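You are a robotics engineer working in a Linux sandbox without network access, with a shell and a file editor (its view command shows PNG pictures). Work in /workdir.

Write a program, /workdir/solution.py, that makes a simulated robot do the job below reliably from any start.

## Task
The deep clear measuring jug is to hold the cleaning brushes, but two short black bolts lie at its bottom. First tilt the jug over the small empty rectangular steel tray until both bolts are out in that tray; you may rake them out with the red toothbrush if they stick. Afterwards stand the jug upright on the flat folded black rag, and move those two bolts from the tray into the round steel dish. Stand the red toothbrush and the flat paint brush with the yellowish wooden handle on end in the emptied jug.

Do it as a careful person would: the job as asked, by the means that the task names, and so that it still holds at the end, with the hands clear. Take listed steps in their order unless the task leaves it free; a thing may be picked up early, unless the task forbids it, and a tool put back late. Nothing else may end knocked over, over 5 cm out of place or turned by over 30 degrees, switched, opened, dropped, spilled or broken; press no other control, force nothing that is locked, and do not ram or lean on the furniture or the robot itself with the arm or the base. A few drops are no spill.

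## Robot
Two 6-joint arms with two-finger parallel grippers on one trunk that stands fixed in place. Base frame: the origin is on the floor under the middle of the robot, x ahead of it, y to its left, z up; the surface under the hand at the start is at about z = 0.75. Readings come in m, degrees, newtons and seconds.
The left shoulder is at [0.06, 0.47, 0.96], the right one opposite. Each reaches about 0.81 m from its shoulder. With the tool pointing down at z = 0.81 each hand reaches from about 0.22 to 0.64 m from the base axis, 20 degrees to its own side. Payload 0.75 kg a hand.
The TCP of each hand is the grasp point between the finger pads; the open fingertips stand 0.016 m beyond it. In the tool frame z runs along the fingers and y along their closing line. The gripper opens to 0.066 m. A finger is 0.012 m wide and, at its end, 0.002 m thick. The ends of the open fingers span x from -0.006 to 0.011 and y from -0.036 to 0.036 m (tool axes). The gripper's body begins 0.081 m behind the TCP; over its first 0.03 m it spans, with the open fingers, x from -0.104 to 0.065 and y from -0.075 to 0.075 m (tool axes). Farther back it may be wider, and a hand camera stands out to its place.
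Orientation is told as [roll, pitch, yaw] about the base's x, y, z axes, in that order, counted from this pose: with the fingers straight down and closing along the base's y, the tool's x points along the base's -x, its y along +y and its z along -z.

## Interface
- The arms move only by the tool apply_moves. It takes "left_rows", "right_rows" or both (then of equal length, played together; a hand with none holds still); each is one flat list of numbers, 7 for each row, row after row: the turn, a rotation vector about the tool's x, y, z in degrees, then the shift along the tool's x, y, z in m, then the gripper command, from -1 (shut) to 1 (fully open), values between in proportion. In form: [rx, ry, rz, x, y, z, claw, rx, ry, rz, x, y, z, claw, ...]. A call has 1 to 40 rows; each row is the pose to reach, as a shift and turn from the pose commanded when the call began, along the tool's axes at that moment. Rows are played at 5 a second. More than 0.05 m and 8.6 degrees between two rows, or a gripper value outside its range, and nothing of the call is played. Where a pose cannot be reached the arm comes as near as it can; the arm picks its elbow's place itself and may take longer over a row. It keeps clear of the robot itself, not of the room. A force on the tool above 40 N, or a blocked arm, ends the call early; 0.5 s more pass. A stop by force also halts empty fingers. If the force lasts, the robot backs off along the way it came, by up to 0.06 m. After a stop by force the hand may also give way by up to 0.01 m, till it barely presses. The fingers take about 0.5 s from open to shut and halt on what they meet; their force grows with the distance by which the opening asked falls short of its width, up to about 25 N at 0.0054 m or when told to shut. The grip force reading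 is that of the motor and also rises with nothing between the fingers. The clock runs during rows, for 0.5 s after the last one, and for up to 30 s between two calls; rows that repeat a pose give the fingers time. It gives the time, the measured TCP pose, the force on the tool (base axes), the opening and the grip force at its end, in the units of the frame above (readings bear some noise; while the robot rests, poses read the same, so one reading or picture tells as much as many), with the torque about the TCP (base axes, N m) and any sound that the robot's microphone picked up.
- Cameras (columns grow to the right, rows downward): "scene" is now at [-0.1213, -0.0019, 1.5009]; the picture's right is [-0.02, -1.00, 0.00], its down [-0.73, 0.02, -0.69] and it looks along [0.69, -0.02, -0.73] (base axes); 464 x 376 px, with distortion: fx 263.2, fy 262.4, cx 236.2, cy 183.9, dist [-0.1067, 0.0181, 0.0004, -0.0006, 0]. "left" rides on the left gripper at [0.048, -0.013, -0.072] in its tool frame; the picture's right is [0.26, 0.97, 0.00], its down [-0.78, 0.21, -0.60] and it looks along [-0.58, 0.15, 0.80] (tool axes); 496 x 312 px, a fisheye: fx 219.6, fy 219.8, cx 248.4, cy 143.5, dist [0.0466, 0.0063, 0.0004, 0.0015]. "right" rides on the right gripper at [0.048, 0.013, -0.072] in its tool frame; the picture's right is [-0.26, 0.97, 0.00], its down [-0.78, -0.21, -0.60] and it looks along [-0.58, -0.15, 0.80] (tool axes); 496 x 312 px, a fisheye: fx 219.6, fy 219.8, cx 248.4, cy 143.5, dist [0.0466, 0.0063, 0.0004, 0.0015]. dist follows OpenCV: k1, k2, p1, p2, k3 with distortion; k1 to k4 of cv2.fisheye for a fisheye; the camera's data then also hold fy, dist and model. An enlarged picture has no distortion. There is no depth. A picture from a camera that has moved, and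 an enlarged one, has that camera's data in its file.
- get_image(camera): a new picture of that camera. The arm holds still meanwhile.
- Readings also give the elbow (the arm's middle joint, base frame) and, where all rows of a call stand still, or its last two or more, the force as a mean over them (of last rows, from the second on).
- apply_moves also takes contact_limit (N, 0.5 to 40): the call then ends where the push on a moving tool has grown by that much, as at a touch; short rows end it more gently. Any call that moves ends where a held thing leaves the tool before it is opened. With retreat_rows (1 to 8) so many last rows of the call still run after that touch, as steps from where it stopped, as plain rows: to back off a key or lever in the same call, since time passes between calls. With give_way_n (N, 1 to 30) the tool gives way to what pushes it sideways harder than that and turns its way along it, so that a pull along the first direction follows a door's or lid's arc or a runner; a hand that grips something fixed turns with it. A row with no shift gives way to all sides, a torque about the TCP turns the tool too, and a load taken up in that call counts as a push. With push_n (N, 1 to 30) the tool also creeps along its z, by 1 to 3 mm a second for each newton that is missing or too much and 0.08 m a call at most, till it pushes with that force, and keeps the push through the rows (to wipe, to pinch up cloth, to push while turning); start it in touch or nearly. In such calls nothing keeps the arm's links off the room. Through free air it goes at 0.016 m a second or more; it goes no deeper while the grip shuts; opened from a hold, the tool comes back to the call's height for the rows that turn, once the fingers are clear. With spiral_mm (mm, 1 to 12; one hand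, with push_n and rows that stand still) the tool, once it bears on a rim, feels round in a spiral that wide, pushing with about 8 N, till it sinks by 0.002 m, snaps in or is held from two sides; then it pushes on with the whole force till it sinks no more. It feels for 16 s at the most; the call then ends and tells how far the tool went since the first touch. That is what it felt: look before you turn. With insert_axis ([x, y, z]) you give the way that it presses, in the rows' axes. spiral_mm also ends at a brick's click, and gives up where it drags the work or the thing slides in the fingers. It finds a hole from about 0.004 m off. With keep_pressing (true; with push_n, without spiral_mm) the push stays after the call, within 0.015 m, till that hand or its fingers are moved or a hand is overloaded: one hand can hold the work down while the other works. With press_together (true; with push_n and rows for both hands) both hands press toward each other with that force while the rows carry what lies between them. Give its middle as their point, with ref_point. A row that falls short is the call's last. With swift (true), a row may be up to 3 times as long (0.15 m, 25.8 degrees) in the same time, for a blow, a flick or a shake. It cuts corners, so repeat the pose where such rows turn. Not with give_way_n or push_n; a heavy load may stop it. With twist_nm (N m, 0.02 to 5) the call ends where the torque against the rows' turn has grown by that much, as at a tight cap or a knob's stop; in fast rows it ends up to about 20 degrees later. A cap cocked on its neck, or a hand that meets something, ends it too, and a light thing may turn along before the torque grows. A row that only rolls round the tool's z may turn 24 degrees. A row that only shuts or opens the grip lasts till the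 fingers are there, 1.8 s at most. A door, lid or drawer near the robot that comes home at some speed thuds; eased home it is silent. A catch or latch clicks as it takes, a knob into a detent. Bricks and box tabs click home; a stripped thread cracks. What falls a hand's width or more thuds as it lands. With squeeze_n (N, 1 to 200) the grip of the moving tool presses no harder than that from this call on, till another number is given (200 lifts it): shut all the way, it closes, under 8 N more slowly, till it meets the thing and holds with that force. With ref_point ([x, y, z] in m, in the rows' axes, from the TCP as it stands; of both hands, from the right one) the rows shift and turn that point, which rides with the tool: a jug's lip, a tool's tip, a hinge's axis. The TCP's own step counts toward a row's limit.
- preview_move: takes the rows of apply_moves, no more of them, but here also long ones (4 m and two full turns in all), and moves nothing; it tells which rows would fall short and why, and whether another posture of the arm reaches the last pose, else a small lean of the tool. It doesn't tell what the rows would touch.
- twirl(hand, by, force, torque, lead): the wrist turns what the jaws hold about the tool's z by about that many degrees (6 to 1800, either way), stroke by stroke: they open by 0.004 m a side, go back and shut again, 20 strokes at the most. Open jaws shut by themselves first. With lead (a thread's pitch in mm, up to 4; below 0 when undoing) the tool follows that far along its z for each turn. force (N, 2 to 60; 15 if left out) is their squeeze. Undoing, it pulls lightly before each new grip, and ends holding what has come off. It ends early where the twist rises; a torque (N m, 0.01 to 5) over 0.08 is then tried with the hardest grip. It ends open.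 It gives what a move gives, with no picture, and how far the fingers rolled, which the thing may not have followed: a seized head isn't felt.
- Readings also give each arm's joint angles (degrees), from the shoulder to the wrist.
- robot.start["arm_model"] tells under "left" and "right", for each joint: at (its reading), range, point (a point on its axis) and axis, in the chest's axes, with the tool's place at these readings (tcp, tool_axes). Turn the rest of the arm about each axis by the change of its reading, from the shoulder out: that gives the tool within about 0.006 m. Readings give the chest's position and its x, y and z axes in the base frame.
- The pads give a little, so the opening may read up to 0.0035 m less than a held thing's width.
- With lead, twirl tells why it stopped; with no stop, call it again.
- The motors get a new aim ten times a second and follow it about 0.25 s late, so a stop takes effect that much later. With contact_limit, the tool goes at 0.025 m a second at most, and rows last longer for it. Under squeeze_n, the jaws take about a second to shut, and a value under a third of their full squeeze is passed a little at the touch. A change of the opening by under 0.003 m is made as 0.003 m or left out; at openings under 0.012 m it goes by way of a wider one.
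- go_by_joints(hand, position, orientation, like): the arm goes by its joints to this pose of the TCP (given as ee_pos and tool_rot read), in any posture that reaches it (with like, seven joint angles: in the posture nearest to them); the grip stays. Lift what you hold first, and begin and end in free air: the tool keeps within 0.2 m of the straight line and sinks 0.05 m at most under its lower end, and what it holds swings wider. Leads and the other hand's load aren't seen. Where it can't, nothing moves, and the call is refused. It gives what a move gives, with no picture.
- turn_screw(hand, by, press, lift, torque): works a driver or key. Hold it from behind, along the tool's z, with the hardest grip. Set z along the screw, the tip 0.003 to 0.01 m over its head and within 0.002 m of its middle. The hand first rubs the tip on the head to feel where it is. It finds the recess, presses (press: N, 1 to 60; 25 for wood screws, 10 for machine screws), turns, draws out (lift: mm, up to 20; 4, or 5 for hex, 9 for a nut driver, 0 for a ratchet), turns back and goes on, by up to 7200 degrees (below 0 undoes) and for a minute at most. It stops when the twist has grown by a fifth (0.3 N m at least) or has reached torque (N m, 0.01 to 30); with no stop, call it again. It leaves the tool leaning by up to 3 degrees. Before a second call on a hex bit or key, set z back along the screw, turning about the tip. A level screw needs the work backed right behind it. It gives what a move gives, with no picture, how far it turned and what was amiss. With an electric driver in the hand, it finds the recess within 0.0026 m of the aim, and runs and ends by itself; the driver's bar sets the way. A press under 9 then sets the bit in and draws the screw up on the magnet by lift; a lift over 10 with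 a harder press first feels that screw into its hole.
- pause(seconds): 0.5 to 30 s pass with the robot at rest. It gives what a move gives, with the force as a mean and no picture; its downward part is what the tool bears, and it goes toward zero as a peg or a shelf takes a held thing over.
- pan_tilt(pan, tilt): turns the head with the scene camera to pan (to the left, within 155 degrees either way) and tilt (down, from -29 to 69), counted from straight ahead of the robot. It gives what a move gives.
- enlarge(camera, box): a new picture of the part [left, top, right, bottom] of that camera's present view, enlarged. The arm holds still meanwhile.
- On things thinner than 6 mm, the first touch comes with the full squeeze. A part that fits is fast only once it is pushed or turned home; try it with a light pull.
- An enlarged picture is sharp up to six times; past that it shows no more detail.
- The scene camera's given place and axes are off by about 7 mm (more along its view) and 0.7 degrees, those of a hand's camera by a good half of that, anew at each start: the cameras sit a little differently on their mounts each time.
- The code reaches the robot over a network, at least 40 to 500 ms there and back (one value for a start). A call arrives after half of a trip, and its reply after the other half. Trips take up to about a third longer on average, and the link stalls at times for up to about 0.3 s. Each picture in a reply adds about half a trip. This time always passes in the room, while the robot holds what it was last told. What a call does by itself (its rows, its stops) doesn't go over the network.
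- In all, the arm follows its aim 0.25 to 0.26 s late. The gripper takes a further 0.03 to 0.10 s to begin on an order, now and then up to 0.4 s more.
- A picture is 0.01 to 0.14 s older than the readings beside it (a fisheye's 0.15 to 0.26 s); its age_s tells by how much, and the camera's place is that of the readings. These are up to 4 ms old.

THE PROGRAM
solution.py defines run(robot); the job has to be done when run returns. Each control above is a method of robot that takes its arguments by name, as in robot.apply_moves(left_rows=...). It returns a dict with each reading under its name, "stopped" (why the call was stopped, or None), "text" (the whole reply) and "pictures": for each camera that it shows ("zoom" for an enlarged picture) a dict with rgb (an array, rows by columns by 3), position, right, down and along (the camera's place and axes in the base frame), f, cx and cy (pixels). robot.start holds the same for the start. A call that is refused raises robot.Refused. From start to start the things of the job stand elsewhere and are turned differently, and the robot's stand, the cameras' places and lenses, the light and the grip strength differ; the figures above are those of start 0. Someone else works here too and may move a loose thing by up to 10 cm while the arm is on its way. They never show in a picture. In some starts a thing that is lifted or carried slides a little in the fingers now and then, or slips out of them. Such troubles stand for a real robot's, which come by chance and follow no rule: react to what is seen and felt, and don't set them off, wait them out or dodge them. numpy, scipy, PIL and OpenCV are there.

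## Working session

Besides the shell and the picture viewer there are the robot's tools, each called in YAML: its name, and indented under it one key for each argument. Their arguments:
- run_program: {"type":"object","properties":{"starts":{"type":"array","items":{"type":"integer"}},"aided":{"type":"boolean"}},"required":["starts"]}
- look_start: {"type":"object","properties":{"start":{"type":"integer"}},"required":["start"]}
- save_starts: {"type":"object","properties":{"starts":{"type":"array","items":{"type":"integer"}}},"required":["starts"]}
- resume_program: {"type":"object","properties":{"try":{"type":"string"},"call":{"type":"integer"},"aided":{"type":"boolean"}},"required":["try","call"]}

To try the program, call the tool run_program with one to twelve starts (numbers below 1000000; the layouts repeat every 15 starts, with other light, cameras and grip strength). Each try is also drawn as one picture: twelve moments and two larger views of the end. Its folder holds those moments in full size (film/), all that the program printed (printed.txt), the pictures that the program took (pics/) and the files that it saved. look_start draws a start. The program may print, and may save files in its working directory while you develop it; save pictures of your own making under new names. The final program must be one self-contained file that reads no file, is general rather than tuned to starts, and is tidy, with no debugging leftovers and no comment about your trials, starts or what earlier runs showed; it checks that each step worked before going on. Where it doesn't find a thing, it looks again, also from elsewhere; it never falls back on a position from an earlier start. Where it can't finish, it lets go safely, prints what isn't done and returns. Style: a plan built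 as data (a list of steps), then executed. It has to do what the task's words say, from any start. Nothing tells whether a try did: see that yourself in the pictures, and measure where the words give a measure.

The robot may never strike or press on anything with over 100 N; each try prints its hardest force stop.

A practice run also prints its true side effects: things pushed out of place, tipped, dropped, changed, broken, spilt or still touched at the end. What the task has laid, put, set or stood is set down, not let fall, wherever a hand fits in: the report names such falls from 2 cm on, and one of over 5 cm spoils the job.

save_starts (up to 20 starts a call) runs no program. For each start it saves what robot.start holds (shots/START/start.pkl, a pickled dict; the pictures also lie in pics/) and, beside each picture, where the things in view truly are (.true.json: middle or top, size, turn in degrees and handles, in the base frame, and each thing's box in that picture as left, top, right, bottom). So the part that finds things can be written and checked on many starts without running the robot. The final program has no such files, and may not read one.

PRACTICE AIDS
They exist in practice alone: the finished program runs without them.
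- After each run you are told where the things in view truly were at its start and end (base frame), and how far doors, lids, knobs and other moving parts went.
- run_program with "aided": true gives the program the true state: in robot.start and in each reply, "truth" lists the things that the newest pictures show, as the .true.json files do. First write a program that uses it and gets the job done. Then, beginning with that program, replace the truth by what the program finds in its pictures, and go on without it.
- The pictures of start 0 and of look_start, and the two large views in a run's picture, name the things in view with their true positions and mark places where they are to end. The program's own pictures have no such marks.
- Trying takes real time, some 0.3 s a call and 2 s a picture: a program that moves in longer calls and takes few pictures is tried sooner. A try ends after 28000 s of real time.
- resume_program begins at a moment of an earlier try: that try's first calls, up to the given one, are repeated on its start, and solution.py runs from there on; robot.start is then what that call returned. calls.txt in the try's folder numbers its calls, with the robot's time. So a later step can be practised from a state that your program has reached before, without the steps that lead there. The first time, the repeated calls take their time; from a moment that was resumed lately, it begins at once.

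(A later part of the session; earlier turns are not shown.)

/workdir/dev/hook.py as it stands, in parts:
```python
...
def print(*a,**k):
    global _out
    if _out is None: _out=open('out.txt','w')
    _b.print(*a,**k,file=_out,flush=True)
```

```bash
cd /workdir && grep -n -B20 -A3 "missed the paint" runs/021_start23/out.txt | cut -c1-220; echo;  grep -n -B16 -A3 "no longer seen" runs/021_start31/out.txt | cut -c1-200; grep -h "standing" runs/021_start*/out.txt | grep -v "^>" | awk '{print $2,$3,$4,$5}' | sort | tr '\n' ';'
```

```text
359-> finds_again jug
360-   spot jug 1 (0.289,0.170,0.756 yaw 133 tilt 0) 0.69
361-> finds_again paint brush
362-   spot paint brush 1 (0.244,-0.297,0.750 yaw -88 tilt 0) 0.76
363-> fetch paint brush
364-> take paint brush
365-  #301 t=607.8 r n=3 p=[ 0.259 -0.633  1.102] z=[ 0.03  0.01 -1.  ] q=[-41. -19. 102.   2.  96.  -5.] w=0.0318 gf=0.0 F=[-1.8, 0.6, -0.2]
366-  #302 t=611.6 r n=16 p=[ 0.256 -0.258  0.819] z=[-0.15  0.01 -0.99] q=[ 42.  11. 129.   9.  46. 124.] w=0.0318 gf=0.0 F=[3.8, 2.5, 6.6]
367-> finds_again paint brush
368-   spot paint brush 2 (0.245,-0.298,0.750 yaw -89 tilt 0) 0.84
369-  #305 t=614.5 r n=4 p=[ 0.253 -0.26   0.803] z=[-0.17  0.   -0.99] q=[ 42.  13. 130.  10.  44. 124.] w=0.0318 gf=0.1 F=[2.8, 3.5, 6.3]
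370-> finds_again paint brush
371-   spot paint brush 2 (0.245,-0.298,0.750 yaw -90 tilt 0) 0.86
372-  #308 t=617.5 r n=4 p=[ 0.253 -0.264  0.783] z=[-0.18 -0.01 -0.98] q=[ 42.  17. 130.  10.  41. 124.] w=0.0318 gf=0.0 F=[0.0, 1.6, 7.1]
373-  #309 t=618.4 r n=2 p=[ 0.253 -0.262  0.782] z=[-0.17  0.01 -0.99] q=[ 42.  17. 130.  11.  40. 124.] w=0.0318 gf=0.1 F=[10.0, 8.0, -6.0]
374-  #310 t=619.4 r n=2 p=[ 0.25  -0.263  0.781] z=[-0.18 -0.   -0.98] q=[ 42.  17. 131.  11.  40. 124.] w=0.0318 gf=0.0 F=[6.5, 6.0, -8.5]
375-  #311 t=620.4 r n=2 p=[ 0.249 -0.263  0.782] z=[-0.18 -0.01 -0.98] q=[ 42.  17. 131.  10.  40. 124.] w=0.0318 gf=0.0 F=[2.9, 3.5, -8.4]
376-  #312 t=622.0 r n=5 p=[ 0.25  -0.262  0.77 ] z=[-0.17  0.   -0.99] q=[ 42.  19. 131.  11.  37. 123.] w=0.0318 gf=0.1 F=[3.2, 1.4, 6.9]
377-  #313 t=623.4 r n=4 p=[ 0.247 -0.264  0.772] z=[-0.17 -0.   -0.98] q=[ 42.  18. 131.  11.  38. 124.] w=0.0288 gf=0.1 F=[8.8, 7.0, -8.7]
378-  #314 t=624.8 r n=3 p=[ 0.248 -0.263  0.774] z=[-0.17  0.   -0.99] q=[ 42.  18. 132.  11.  38. 124.] w=0.0 gf=25.6 F=[8.2, 6.8, -5.1]
379:While trying to stand the paint brush in the jug: the fingers missed the paint brush.
380-> recover
381-> let_go
382-  #315 t=627.0 r n=3 p=[ 0.248 -0.263  0.774] z=[-0.17  0.   -0.99] q=[ 42.  18. 132.  11.  38. 124.] w=0.03 gf=0.1 F=[-2.0, 0.6, -1.3]

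250-> put
251-> bring
252-  #209 t=458.8 r n=29 p=[0.382 0.004 0.813] z=[ 0.51 -0.01 -0.86] q=[ 65.  46.  72. -34.  54.  85.] w=0.0099 gf=33.1 F=[0.5, -1.4, 4.6]
253-> check_hold
254-   seat change mm [-0. -0. -0.] deg [0. 0. 0.]
255-  #212 t=461.0 r n=5 p=[0.382 0.005 0.78 ] z=[ 0.52  0.   -0.86] q=[ 65.  49.  73. -37.  50.  89.] w=0.0099 gf=33.1 F=[1.5, 4.2, 4.6]
256-  #213 t=462.4 r n=4 p=[0.382 0.005 0.767] z=[ 0.51 -0.01 -0.86] q=[ 65.  51.  72. -37.  49.  90.] w=0.0099 gf=32.7 F=[-7.2, -16.5, 5.1]
257-  #214 t=464.6 r n=3 p=[0.382 0.006 0.767] z=[ 0.51 -0.   -0.86] q=[ 65.  51.  72. -37.  49.  90.] w=0.0315 gf=0.0 F=[0.9, 2.5, -0.1]
258-  #215 t=466.9 r n=8 p=[0.36  0.006 0.805] z=[ 0.51 -0.01 -0.86] q=[ 67.  45.  75. -36.  53.  90.] w=0.0319 gf=0.2 F=[7.9, 16.8, -7.9]
259-> take toothbrush
260-  #216 t=473.8 r n=21 p=[ 0.26  -0.631  1.099] z=[ 0.  0. -1.] q=[-40. -20. 103.   1.  96.  -4.] w=0.0319 gf=0.0 F=[-5.8, 6.4, -8.9]
261-  #217 t=475.0 l n=3 p=[0.258 0.63  1.105] z=[ 0.02  0.01 -1.  ] q=[-39. -19. 101.   2.  97.   1.] w=0.0308 gf=0.1 F=[-0.1, -0.9, -0.6]
262-  #218 t=479.8 l n=21 p=[0.353 0.004 0.803] z=[ 0.64 -0.01 -0.77] q=[ 70.  44.  82. -49.  50. 108.] w=0.0308 gf=0.0 F=[2.2, -3.9, 5.5]
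263-> finds_again toothbrush
264-   spot toothbrush 2 (0.439,-0.057,0.750 yaw -29 tilt 0) 0.53
265-   NO finds_again toothbrush
266:While trying to stand the toothbrush in the jug: the toothbrush is no longer seen in its place.
267-> recover
268-> let_go
269-  #221 t=485.6 l n=22 p=[0.26  0.63  1.098] z=[ 0. -0. -1.] q=[-39. -18. 102.   2.  97.   1.] w=0.0308 gf=0.0 F=[-6.7, -6.7, -10.6]
paint brush 2 0.39;paint brush 2 0.52;paint brush 2 0.52;paint brush 2 0.53;paint brush 2 0.53;paint brush 2 0.54;paint brush 2 0.55;paint brush 2 0.55;paint brush 2 0.56;paint brush 2 0.56;paint brush 2 0.59;paint brush 2 0.63;paint brush 2 0.63;paint brush 2 0.64;paint brush 2 0.66;paint brush 2 0.66;paint brush 2 0.68;paint brush 2 0.68;paint brush 2 0.68;paint brush 2 0.72;paint brush 2 0.79;paint brush 2 0.8;paint brush 3 0.55;sees_standing paint brush cpu;toothbrush 2 0.55 foot;toothbrush 2 0.59 foot;toothbrush 2 0.6 foot;toothbrush 2 0.61 foot;toothbrush 2 0.62 foot;toothbrush 2 0.63 foot;toothbrush 2 0.68 foot;toothbrush 2 0.68 foot;toothbrush 2 0.69 foot;toothbrush 2 0.7 foot;toothbrush 2 0.7 foot;toothbrush 2 0.7 foot;toothbrush 2 0.72 foot;toothbrush 2 0.72 foot;toothbrush 2 0.72 foot;toothbrush 2 0.72 foot;toothbrush 2 0.76 foot;toothbrush 2 0.76 foot;toothbrush 2 0.77 foot;toothbrush 2 0.78 foot;toothbrush 2 0.79 foot;
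```

```bash
cd /workdir/dev && export OMP_NUM_THREADS=1 OPENBLAS_NUM_THREADS=1 && cat tr.py; python3 tr.py 021_start31 toothbrush | cut -c1-160; python3 tr.py 021_start24 toothbrush jug| cut -c1-160; python3 tr.py 021_start27 toothbrush | cut -c1-160; grep -n "While" ../runs/021_start*/out.txt | cut -c1-230 | grep -v "start32\|no hand can take the tooth"
```

```text
from data import *
run=find_run(sys.argv[1]); L=log(run); last={}
for e in L:
    for t in e['truth'] or []:
        if any(k in t['name'] for k in sys.argv[2:]) and 'bolt' not in t['name']:
            cur=(t['centre'],t.get('yaw'),t.get('tilt'))
            if t['name'] not in last or np.abs(np.subtract(cur[0],last[t['name']][0])).max()>0.003: print(e['n'],e['read']['clock'],e['tag'],t['name'][:9],*cur); last[t['name']]=cur
4 8.2  old tooth [0.283, 0.012, 0.757] 150.0 0
207 451.3 check_hold old tooth [0.349, 0.013, 0.807] 151.0 0
210 458.8 check_hold old tooth [0.451, -0.001, 0.802] -2.0 1
219 479.8 finds_again toothbrush old tooth [0.439, -0.064, 0.757] -29.0 3
220 479.8 finds_again toothbrush old tooth [0.436, -0.071, 0.757] -32.0 1
222 485.6 recover old tooth [0.435, -0.074, 0.757] -34.0 3
244 518.7 recover old tooth [0.428, -0.07, 0.757] -34.0 3
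263 548.6 check_hold old tooth [0.428, -0.069, 0.803] -33.0 1
266 555.6 check_hold old tooth [0.39, 0.292, 1.004] -116.0 79
279 576.7 finds_again jug old tooth [0.393, 0.303, 0.839] -122.0 76
4 7.6  measuring [0.45, -0.065, 0.822] -90.0 0
4 7.6  old tooth [0.34, -0.142, 0.757] -90.0 0
56 115.4 check_hold measuring [0.453, -0.07, 0.854] -92.0 6
60 128.5 check_hold measuring [0.559, -0.374, 0.879] -22.0 2
67 146.7 check_hold measuring [0.563, -0.376, 0.903] -20.0 1
71 160.1 check_hold measuring [0.45, -0.064, 0.869] -100.0 0
81 181.4 finds_again tray measuring [0.446, -0.064, 0.822] -99.0 0
103 221.6 check_hold measuring [0.445, -0.066, 0.861] -98.0 3
106 227.5 check_hold measuring [0.402, 0.107, 0.867] -79.0 1
117 245.8 finds_again rag measuring [0.403, 0.116, 0.827] -79.0 0
205 418.7 check_hold old tooth [0.348, -0.141, 0.804] -90.0 0
211 431.8 recover old tooth [0.423, 0.012, 0.757] -55.0 180
4 8.3  old tooth [0.295, -0.047, 0.757] 132.0 0
219 492.1 check_hold old tooth [0.347, -0.046, 0.806] 132.0 1
222 499.7 check_hold old tooth [0.319, 0.147, 1.01] 59.0 93
234 525.9 finds_again jug old tooth [0.287, 0.132, 0.832] 29.0 119
../runs/021_start23/out.txt:213:While trying to move the second bolt into the dish: the right arm was stopped: stopped in row 10 (right hand): the held thing left the tool; the commanded pose is now the measured one.
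../runs/021_start23/out.txt:379:While trying to stand the paint brush in the jug: the fingers missed the paint brush.
../runs/021_start24/out.txt:251:While trying to stand the toothbrush in the jug: the left arm was stopped: stopped in row 8 (left hand): the held thing left the tool; the commanded pose is now the measured one.
../runs/021_start27/out.txt:315:While trying to stand the paint brush in the jug: the right hand cannot reach [0.39 0.01 1.05].
../runs/021_start31/out.txt:266:While trying to stand the toothbrush in the jug: the toothbrush is no longer seen in its place.
../runs/021_start31/out.txt:295:While trying to stand the toothbrush in the jug: the left arm was stopped: stopped in row 5 (left hand): the held thing left the tool; the commanded pose is now the measured one.
../runs/021_start34/out.txt:362:While trying to stand the paint brush in the jug: the right hand cannot reach [ 0.39 -0.05  0.99].
```

```bash
cd /workdir && sed -n 270,312p runs/021_start31/out.txt | cut -c1-210; cat runs/021_start31/printed.txt | tail -5; sed -n 236,275p runs/021_start24/out.txt | cut -c1-200
```

```text
> take_stock
   spot tray 1 (0.429,-0.277,0.750 yaw -179 tilt 0) 0.96
   spot dish 1 (0.631,-0.037,0.750 yaw 0 tilt 0) 0.88
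   spot rag 1 (0.342,0.320,0.750 yaw -55 tilt 0) 0.88
   spot jug 1 (0.376,0.274,0.756 yaw 180 tilt 0) 0.43
   spot toothbrush 1 (0.434,-0.069,0.750 yaw -33 tilt 0) 0.71
   spot paint brush 1 (0.255,-0.165,0.750 yaw -111 tilt 0) 0.82
> locate jug toothbrush
> finds_again jug
   spot jug 1 (0.375,0.274,0.756 yaw 180 tilt 0) 0.53
> finds_again toothbrush
   spot toothbrush 1 (0.434,-0.070,0.750 yaw -34 tilt 0) 0.75
> fetch toothbrush
> take toothbrush
  #230 t=498.9 l n=22 p=[ 0.36  -0.024  0.807] z=[ 0.42 -0.28 -0.86] q=[ 63.  41.  84. -26.  32.  55.] w=0.0308 gf=0.1 F=[1.4, -5.0, 6.4]
> finds_again toothbrush
   spot toothbrush 2 (0.436,-0.071,0.750 yaw -34 tilt 0) 0.56
  #233 t=501.1 l n=4 p=[ 0.368 -0.023  0.796] z=[ 0.41 -0.28 -0.87] q=[ 62.  42.  82. -25.  31.  53.] w=0.0308 gf=0.0 F=[-8.6, 16.1, 4.6]
> finds_again toothbrush
   spot toothbrush 2 (0.435,-0.070,0.750 yaw -34 tilt 0) 0.54
  #236 t=503.5 l n=4 p=[ 0.375 -0.03   0.778] z=[ 0.42 -0.28 -0.87] q=[ 62.  46.  79. -25.  31.  53.] w=0.0308 gf=0.1 F=[-8.7, 15.9, 5.8]
  #237 t=504.9 l n=4 p=[ 0.382 -0.036  0.769] z=[ 0.41 -0.28 -0.86] q=[ 61.  49.  76. -25.  30.  52.] w=0.0308 gf=0.0 F=[-12.3, 18.3, 8.9]
  #238 t=506.5 l n=5 p=[ 0.383 -0.035  0.769] z=[ 0.41 -0.29 -0.87] q=[ 61.  48.  77. -24.  30.  52.] w=0.0308 gf=0.1 F=[9.4, -17.8, -8.8]
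  #239 t=507.9 l n=3 p=[ 0.383 -0.034  0.769] z=[ 0.41 -0.28 -0.87] q=[ 61.  48.  77. -25.  30.  52.] w=0.0099 gf=33.4 F=[10.0, -19.8, -1.2]
  #240 t=510.3 l n=5 p=[ 0.383 -0.033  0.817] z=[ 0.41 -0.28 -0.87] q=[ 61.  43.  77. -21.  35.  48.] w=0.0 gf=26.4 F=[0.7, 0.4, 0.7] stopped in row 5 (left hand): the held thing left the tool; the commanded po
While trying to stand the toothbrush in the jug: the left arm was stopped: stopped in row 5 (left hand): the held thing left the tool; the commanded pose is now the measured one.
> recover
> let_go
  #241 t=511.7 l n=3 p=[ 0.383 -0.033  0.817] z=[ 0.41 -0.28 -0.87] q=[ 61.  43.  77. -21.  35.  48.] w=0.0319 gf=0.2 F=[-1.8, 2.2, -0.9]
  #242 t=513.9 l n=8 p=[ 0.366 -0.023  0.869] z=[ 0.42 -0.3  -0.86] q=[ 62.  35.  82. -20.  38.  48.] w=0.0319 gf=0.0 F=[10.5, -18.3, -5.8]
  #243 t=518.7 l n=21 p=[0.26  0.633 1.096] z=[ 0.01 -0.03 -1.  ] q=[-40. -18. 102.   4.  97.  -0.] w=0.0319 gf=0.0 F=[-7.2, -8.1, -10.8]
> take_stock
   spot tray 1 (0.429,-0.277,0.750 yaw -179 tilt 0) 0.96
   spot dish 1 (0.631,-0.037,0.750 yaw 0 tilt 0) 0.88
   spot rag 1 (0.342,0.320,0.750 yaw -55 tilt 0) 0.88
   spot jug 1 (0.375,0.273,0.756 yaw 178 tilt 0) 0.41
   spot toothbrush 1 (0.426,-0.066,0.750 yaw -34 tilt 0) 0.72
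   spot paint brush 1 (0.255,-0.165,0.750 yaw -111 tilt 0) 0.82
< take_stock cpu 9
< recover cpu 9
> locate jug toothbrush
> finds_again jug
   spot jug 1 (0.375,0.274,0.756 yaw 180 tilt 0) 0.53
While trying to stand the toothbrush in the jug: the toothbrush is no longer seen in its place.
While trying to stand the toothbrush in the jug: the left arm was stopped: stopped in row 5 (left hand): the held thing left the tool; the commanded pose is now the measured one.
The job is done.
END clock 700.4 calls 338 pictures 155 cpu 251
> finds_again toothbrush
   spot toothbrush 2 (0.342,-0.141,0.750 yaw -89 tilt 0) 0.73
  #197 t=410.1 l n=4 p=[ 0.341 -0.056  0.796] z=[ 0.   -0.5  -0.87] q=[ 57.  46.  76.  26.  37. -50.] w=0.0319 gf=0.0 F=[-11.0, 17.3, 4.4]
> finds_again toothbrush
   spot toothbrush 2 (0.342,-0.141,0.750 yaw -89 tilt 0) 0.74
  #200 t=412.2 l n=4 p=[ 0.34  -0.069  0.779] z=[ 0.   -0.5  -0.87] q=[ 58.  50.  72.  26.  36. -48.] w=0.0319 gf=0.0 F=[-10.1, 19.1, 5.1]
  #201 t=413.6 l n=4 p=[ 0.342 -0.075  0.768] z=[ 0.   -0.5  -0.87] q=[ 58.  52.  70.  26.  36. -48.] w=0.0319 gf=0.0 F=[-10.5, 19.5, 8.3]
  #202 t=415.1 l n=5 p=[ 0.341 -0.076  0.768] z=[ 0.01 -0.5  -0.87] q=[ 58.  52.  70.  25.  36. -48.] w=0.0319 gf=0.1 F=[2.1, -1.6, -8.0]
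  #203 t=416.5 l n=3 p=[ 0.341 -0.076  0.769] z=[ 0.01 -0.5  -0.87] q=[ 58.  52.  70.  25.  36. -48.] w=0.0099 gf=33.2 F=[6.1, -9.2, -1.0]
  #204 t=418.7 l n=7 p=[ 0.349 -0.075  0.816] z=[ 0.   -0.5  -0.87] q=[ 57.  48.  68.  22.  42. -44.] w=0.0099 gf=33.0 F=[-13.0, 18.4, 1.1]
> check_hold
   seat change mm [ 0.4  0.2 -0.3] deg [ 0.2  0.3 -0.1]
> put jug
> bring jug
  #207 t=422.6 l n=24 p=[ 0.361 -0.064  0.98 ] z=[ 0.07 -0.44 -0.89] q=[ 58.  38.  53.   9.  66. -39.] w=0.0 gf=25.8 F=[8.8, -13.7, 5.1] heard: thud stopped in row 8 (left hand): the held thing left t
While trying to stand the toothbrush in the jug: the left arm was stopped: stopped in row 8 (left hand): the held thing left the tool; the commanded pose is now the measured one.
> recover
> let_go
  #208 t=424.4 l n=3 p=[ 0.361 -0.064  0.979] z=[ 0.07 -0.44 -0.89] q=[ 58.  38.  53.   9.  66. -39.] w=0.0319 gf=0.0 F=[7.4, -13.1, 4.7]
  #209 t=426.7 l n=9 p=[ 0.356 -0.044  1.035] z=[ 0.09 -0.46 -0.88] q=[ 57.  32.  53.   9.  71. -39.] w=0.0319 gf=0.1 F=[2.0, -5.2, -5.7]
  #210 t=431.8 l n=22 p=[0.257 0.631 1.095] z=[ 0.01 -0.02 -1.  ] q=[-40. -20. 104.  -0.  98.  -3.] w=0.0319 gf=0.1 F=[-8.3, -7.9, -11.3]
> take_stock
   spot tray 1 (0.428,-0.332,0.750 yaw 179 tilt 0) 0.93
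   spot dish 1 (0.725,-0.223,0.750 yaw 0 tilt 0) 0.91
   spot rag 1 (0.354,0.150,0.750 yaw -23 tilt 0) 0.8
   spot jug 1 (0.402,0.128,0.756 yaw 98 tilt 0) 0.56
   spot toothbrush 1 (0.427,0.010,0.750 yaw -56 tilt 0) 0.6
   spot paint brush 1 (0.256,-0.159,0.750 yaw -92 tilt 0) 0.78
> locate jug toothbrush
> finds_again jug
   spot jug 1 (0.402,0.128,0.756 yaw 98 tilt 0) 0.6
> finds_again toothbrush
   spot toothbrush 1 (0.426,0.011,0.750 yaw -57 tilt 0) 0.66
> fetch toothbrush
While trying to stand the toothbrush in the jug: no hand can take the toothbrush where it lies.
> recover
> let_go
> take_stock
   spot tray 1 (0.428,-0.332,0.750 yaw 179 tilt 0) 0.93
   spot dish 1 (0.725,-0.223,0.750 yaw 0 tilt 0) 0.9
```

View /workdir/runs/021_start24/film.png

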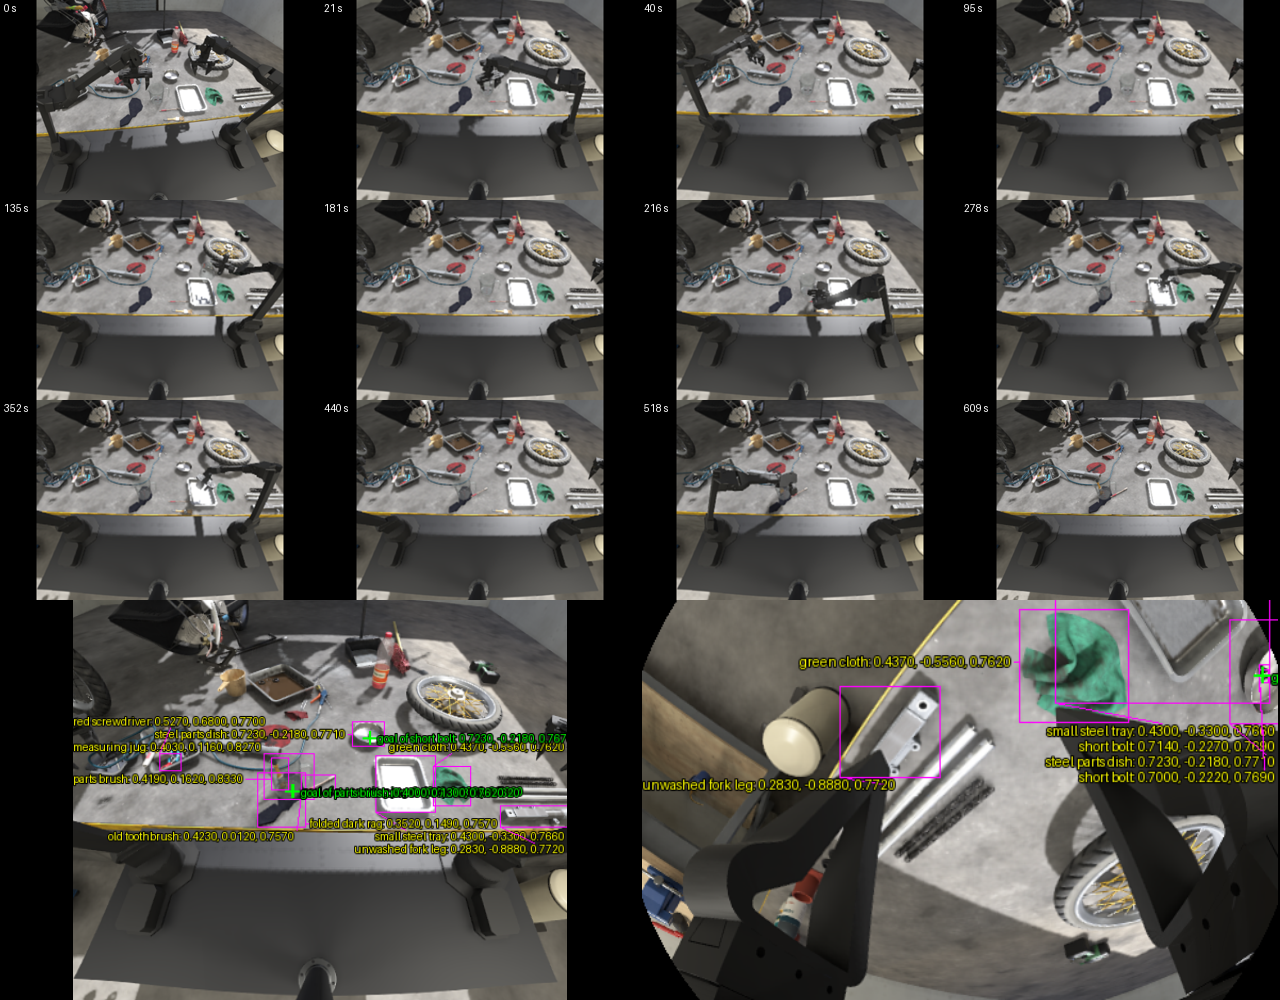

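```bash
cd /workdir/dev && cat p2.py ed.py; ls ../shots | tr '\n' ' '; ls ../runs | tr '\n' ' '
```

```text
from data import *
import time,json
arms=list(fake_arms().values())
NAMES={'jug':'measuring jug','tray':'small steel tray','dish':'steel parts dish','rag':'folded dark rag','toothbrush':'old toothbrush','paint brush':'parts brush'}
def layout(s):
    T=json.load(open(glob.glob(f'/workdir/shots/{s}/**/*scene*.true.json',recursive=True)[0]))
    if isinstance(T,dict): T=T.get('things',T)
    th={}
    for n in NAMES:
        t=true(T,NAMES[n])[0]; c=np.array(t['centre']); y=t['yaw']
        if n=='jug': c=c-0.015*heading(y); y+=180
        if n=='tray': y+=90
        th[n]=lying(c[0],c[1],y)
    return th
def desc(h):
    z=h.grasp.pose.R[:,2]; return f"{h.arm.name[0]} z={z.round(2)} p={(h.grasp.pose.p*1e3).round()} up={h.grasp.pose.R[2,0]>0:d}"
def plan(th,name,ways,home):
    t0=time.time(); room=Room([(n,p) for n,p in th.items() if n!=name]); out=''
    for _ in range(2):
        starts=rated_holds(arms,name,from_above([(th[name],0)]),room,shape=bare); h,m=best_hold(starts,ways,room)
        if m>2.3 or _: break
        d=best_detour(starts,rated_holds(arms,name,ways,room,m-1.0),spare_ways(name,home,room),room)
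        if not d: break
        th[name]=d[1][-1]; out+=f'DETOUR {desc(d[0])} -> {th[name].p[:2]} {th[name].yaw:.0f} | '
    if not h: print(f'   {name[:5]} NONE {out} {time.time()-t0:.0f}s',[(round(m,1),desc(h)) for m,h in starts[:1]]); return None
    w,f=best_way([h],ways,room); m=[m for m,x in starts if x is h][0]; T=w@h.grasp.pose
    print(f"   {name[:5]} {out}{desc(h)} pick {m:.1f} fin {f:.1f} free {freedom(h.arm,T,carried(h),room,0):.1f} toolz {T[-1].R[:,2].round(1)} z {w[-1].p[2]:.3f} {time.time()-t0:.0f}s")
    return w[-1]
if __name__=='__main__':
  for s in map(int,sys.argv[1:]):
    th=layout(s); print(s); home=th['jug'].p
    plan(th,'jug',pouring_ways(th['tray'],125),home)
    th['jug']=plan(th,'jug',rag_ways(th['rag']),home)
    th['bolt']=th['tray']@lying(0.03,0.02,40*s,0.002); th['bolt']=plan(th,'bolt',basin_ways('dish',th['dish']),home) or th['bolt']
    for b in BRUSHES: th[b]=plan(th,b,jug_ways(th['jug'],b),home) or th[b]
def sub(f,a,b,n=1):
    f='/workdir/'+f; s=open(f).read(); assert s.count(a)==n,(f,a,s.count(a)); open(f,'w').write(s.replace(a,b))
def between(f,a,b,new):
    f='/workdir/'+f; s=open(f).read(); i=s.index(a); j=s.index(b,i+1) if b else len(s); open(f,'w').write(s[:i]+new+s[j:])
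0 1 10 11 12 13 14 15 16 17 18 19 2 3 4 5 6 7 8 9 002_start0 003_start6 004_start0 005_start0 006_start0 006_start1 006_start4 007_start0 008_start10 008_start11 008_start13 008_start2 008_start3 008_start5 008_start6 008_start7 008_start8 009_start0 010_start15 011_start15 012_start0 013_start0 013_start1 013_start15 013_start2 014_start0 014_start1 014_start15 014_start2 015_start0 015_start11 015_start2 015_start6 016_start0 016_start1 016_start2 017_start0 017_start1 017_start2 018_start3 018_start8 019_start0 019_start1 019_start11 019_start2 019_start6 019_start7 020_start0 020_start1 020_start10 020_start12 020_start13 020_start14 020_start2 020_start3 020_start4 020_start5 020_start8 020_start9 021_start21 021_start22 021_start23 021_start24 021_start25 021_start26 021_start27 021_start28 021_start31 021_start32 021_start33 021_start34 022_start0 
```

```bash
cd /workdir && grep -H "left the tool\|slipped" runs/0*/out.txt runs/0*/printed.txt 2>/dev/null | grep -v "  #" | sed 's/the commanded pose.*//' | sed 's/\/out.txt//;s/\/printed.txt//' | sort -u | cut -c1-190; grep -h "seat change" runs/02[01]*/out.txt | python3 -c "
import sys,re,numpy as np
A=np.array([[float(x) for x in re.findall(r'-?\d+\.?\d*',l)] for l in sys.stdin]); print(len(A)); 
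for a in A:
    if np.abs(a[:3]).max()>3 or np.abs(a[3:]).max()>5: print(a)"
```

```text
runs/019_start0:While trying to stand the toothbrush in the jug: the left arm was stopped: stopped in row 6 (left hand): the held thing left the tool; 
runs/019_start11:While trying to stand the paint brush in the jug: the right arm was stopped: stopped in row 1 (right hand): the held thing left the tool; 
runs/019_start11:While trying to stand the paint brush in the jug: the right arm was stopped: stopped in row 8 (right hand): the held thing left the tool; 
runs/020_start2:While trying to stand the paint brush in the jug: the left arm was stopped: stopped in row 6 (left hand): the held thing left the tool; 
runs/020_start4:While trying to stand the paint brush in the jug: the left arm was stopped: stopped in row 6 (left hand): the held thing left the tool; 
runs/021_start23:While trying to move the second bolt into the dish: the right arm was stopped: stopped in row 10 (right hand): the held thing left the tool; 
runs/021_start24:While trying to stand the toothbrush in the jug: the left arm was stopped: stopped in row 8 (left hand): the held thing left the tool; 
runs/021_start31:While trying to stand the toothbrush in the jug: the left arm was stopped: stopped in row 5 (left hand): the held thing left the tool; 
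runs/021_start32:While trying to move the second bolt into the dish: the right arm was stopped: stopped in row 5 (right hand): the held thing left the tool; 
387
[-7.  -0.2 -3.   0.7  4.1  1.2]
[-5.2 -1.9 -0.4  1.2  5.9  0.9]
[-3.6  6.   6.7  0.9 -1.3  2.8]
[ 1.3 -6.7 -6.9 -0.6  2.8 -7.7]
[ 2.6 -6.7 -0.6  2.1 -4.4 -5.9]
[-1.2  0.6 -3.3 -1.5  0.2  2.3]
[-1.3  1.5 -4.6  3.1 -7.9 -1.2]
[ 1.9 -0.5  4.   1.7 -0.9 -1.6]
[ 2.6  2.   6.2 -3.8  1.2  1.7]
[-5.9  1.2 -0.9  0.8  5.9  0.1]
[ 4.2  0.9 -4.6  3.4 -0.6 -0.2]
[-0.6 -1.4 -3.4  1.3  0.6  0.1]
[  2.1   2.9 -19.   -4.2  17.9   2.3]
[  2.5  -1.8  -1.9   1.5 -11.1   3.6]
[ 1.9  3.2 -0.8  0.7 -0.3 -0.7]
[-1.  -3.4  2.5  0.3  0.2  0.5]
[ 5.  -3.2 -3.3  5.3  5.7 -2.4]
[-4.4 -2.  -4.2 -3.5 -2.1  0.4]
[-0.4 -4.4 -2.9  2.3  0.9 -1.2]
[ 5.8  3.7 -3.1  6.1 -0.5 -0.4]
[ 8.9  4.3 12.5 -4.5 -4.1 -0.7]
[ 2.5 -0.6 -3.1  2.4 -9.4  3.2]
[ 6.6  0.5 -2.3 -1.9 -8.5  2.3]
[-0.3  2.1  3.4 -2.5  0.4  0. ]
[ 0.1 -2.1 -4.3  4.  -6.4  1.6]
[ 1.1 -0.1  4.2  1.6  0.   1.5]
[ 1.   1.1 -5.2 -1.8 -0.7  0.1]
[ 0.2  2.6  3.9 -5.   1.6  0.5]
[-4.5  1.2  2.5  1.8  1.  -0.6]
[-1.3 -0.9 -1.   4.1 -5.8  1.6]
[-7.  -0.7 -3.2  1.  -0.2  2.9]
[-2.3  1.   7.8 -2.9  0.8  0.9]
[ 0.1 -1.2  3.   5.4 -5.1  0.1]
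[ 1.2  0.2  4.4 -1.7 -0.3  1.5]
[ 4.4  3.   4.3  0.7 -0.6  2.3]
[ 1.5 -1.4 -5.  -1.8  5.4  2.7]
[ 7.3  1.2 -8.3  3.3  5.2  0.7]
[ 4.4  1.   0.1 -0.7  2.1 -0.8]
[-0.9 -2.  -6.1 -0.9  1.8  0.7]
[ 1.6  1.4  5.7 -0.8 -0.5  2. ]
[ 3.1 -1.8 -3.2  2.1 17.5  0.3]
[ 3.9 -0.8 -4.9 -0.4 -5.6 -2.9]
[-4.2 -3.5  5.1 -0.9 -9.1  0.2]
[  5.1  -0.8 -12.3  -0.3  10.6  -6.6]
[-1.6 -0.2 -3.9 -1.4 -0.4  1.2]
[-2.   1.6  9.8  3.1  0.5 -0. ]
[-1.6  1.5 -3.9  3.  -3.6  2.2]
[ 0.5 -0.9 -1.6 -5.4  3.4  0.4]
[ 0.2  1.5 -3.7  2.9 -1.2  1.3]
[  0.4  -1.9  -2.4  -1.8 -11.9   0.2]
[ 0.9  1.3  4.4 -0.8 -0.1  2.1]
[-3.3 -0.5  6.6  0.6  0.9  0.2]
[ 1.9  0.5 -3.8  0.4 -1.  -0.5]
[-0.9  1.3  3.1  1.5  0.6 -0.8]
[1.6 1.8 3.3 2.5 0.4 0.8]
[ 1.5  0.3  5.  -0.5 -1.8  2.5]
[ 3.4 -0.1  4.   0.3  1.  -2. ]
[-3.2 -0.8 -0.9  0.4  2.5  1.1]
[ 2.2 -0.3 -3.6  1.7 -3.   2.9]
[ 3.5 -0.6  2.3 -0.5 -0.2  2.6]
[ 2.1  0.4 -3.7  0.6 -1.3  0.1]
[-1.6  1.1 -3.1  2.6 -3.7  0.5]
[ 2.  -0.5 -0.1  0.4 -6.2  0.2]
[-3.  -1.1 -4.5  4.  -6.1 -0.8]
[0.  0.5 3.3 1.  0.3 2.2]
[-1.3  1.1 -3.9  2.6 -2.  -0.6]
[-2.2  0.  -3.1  2.1 -3.6  0.4]
```

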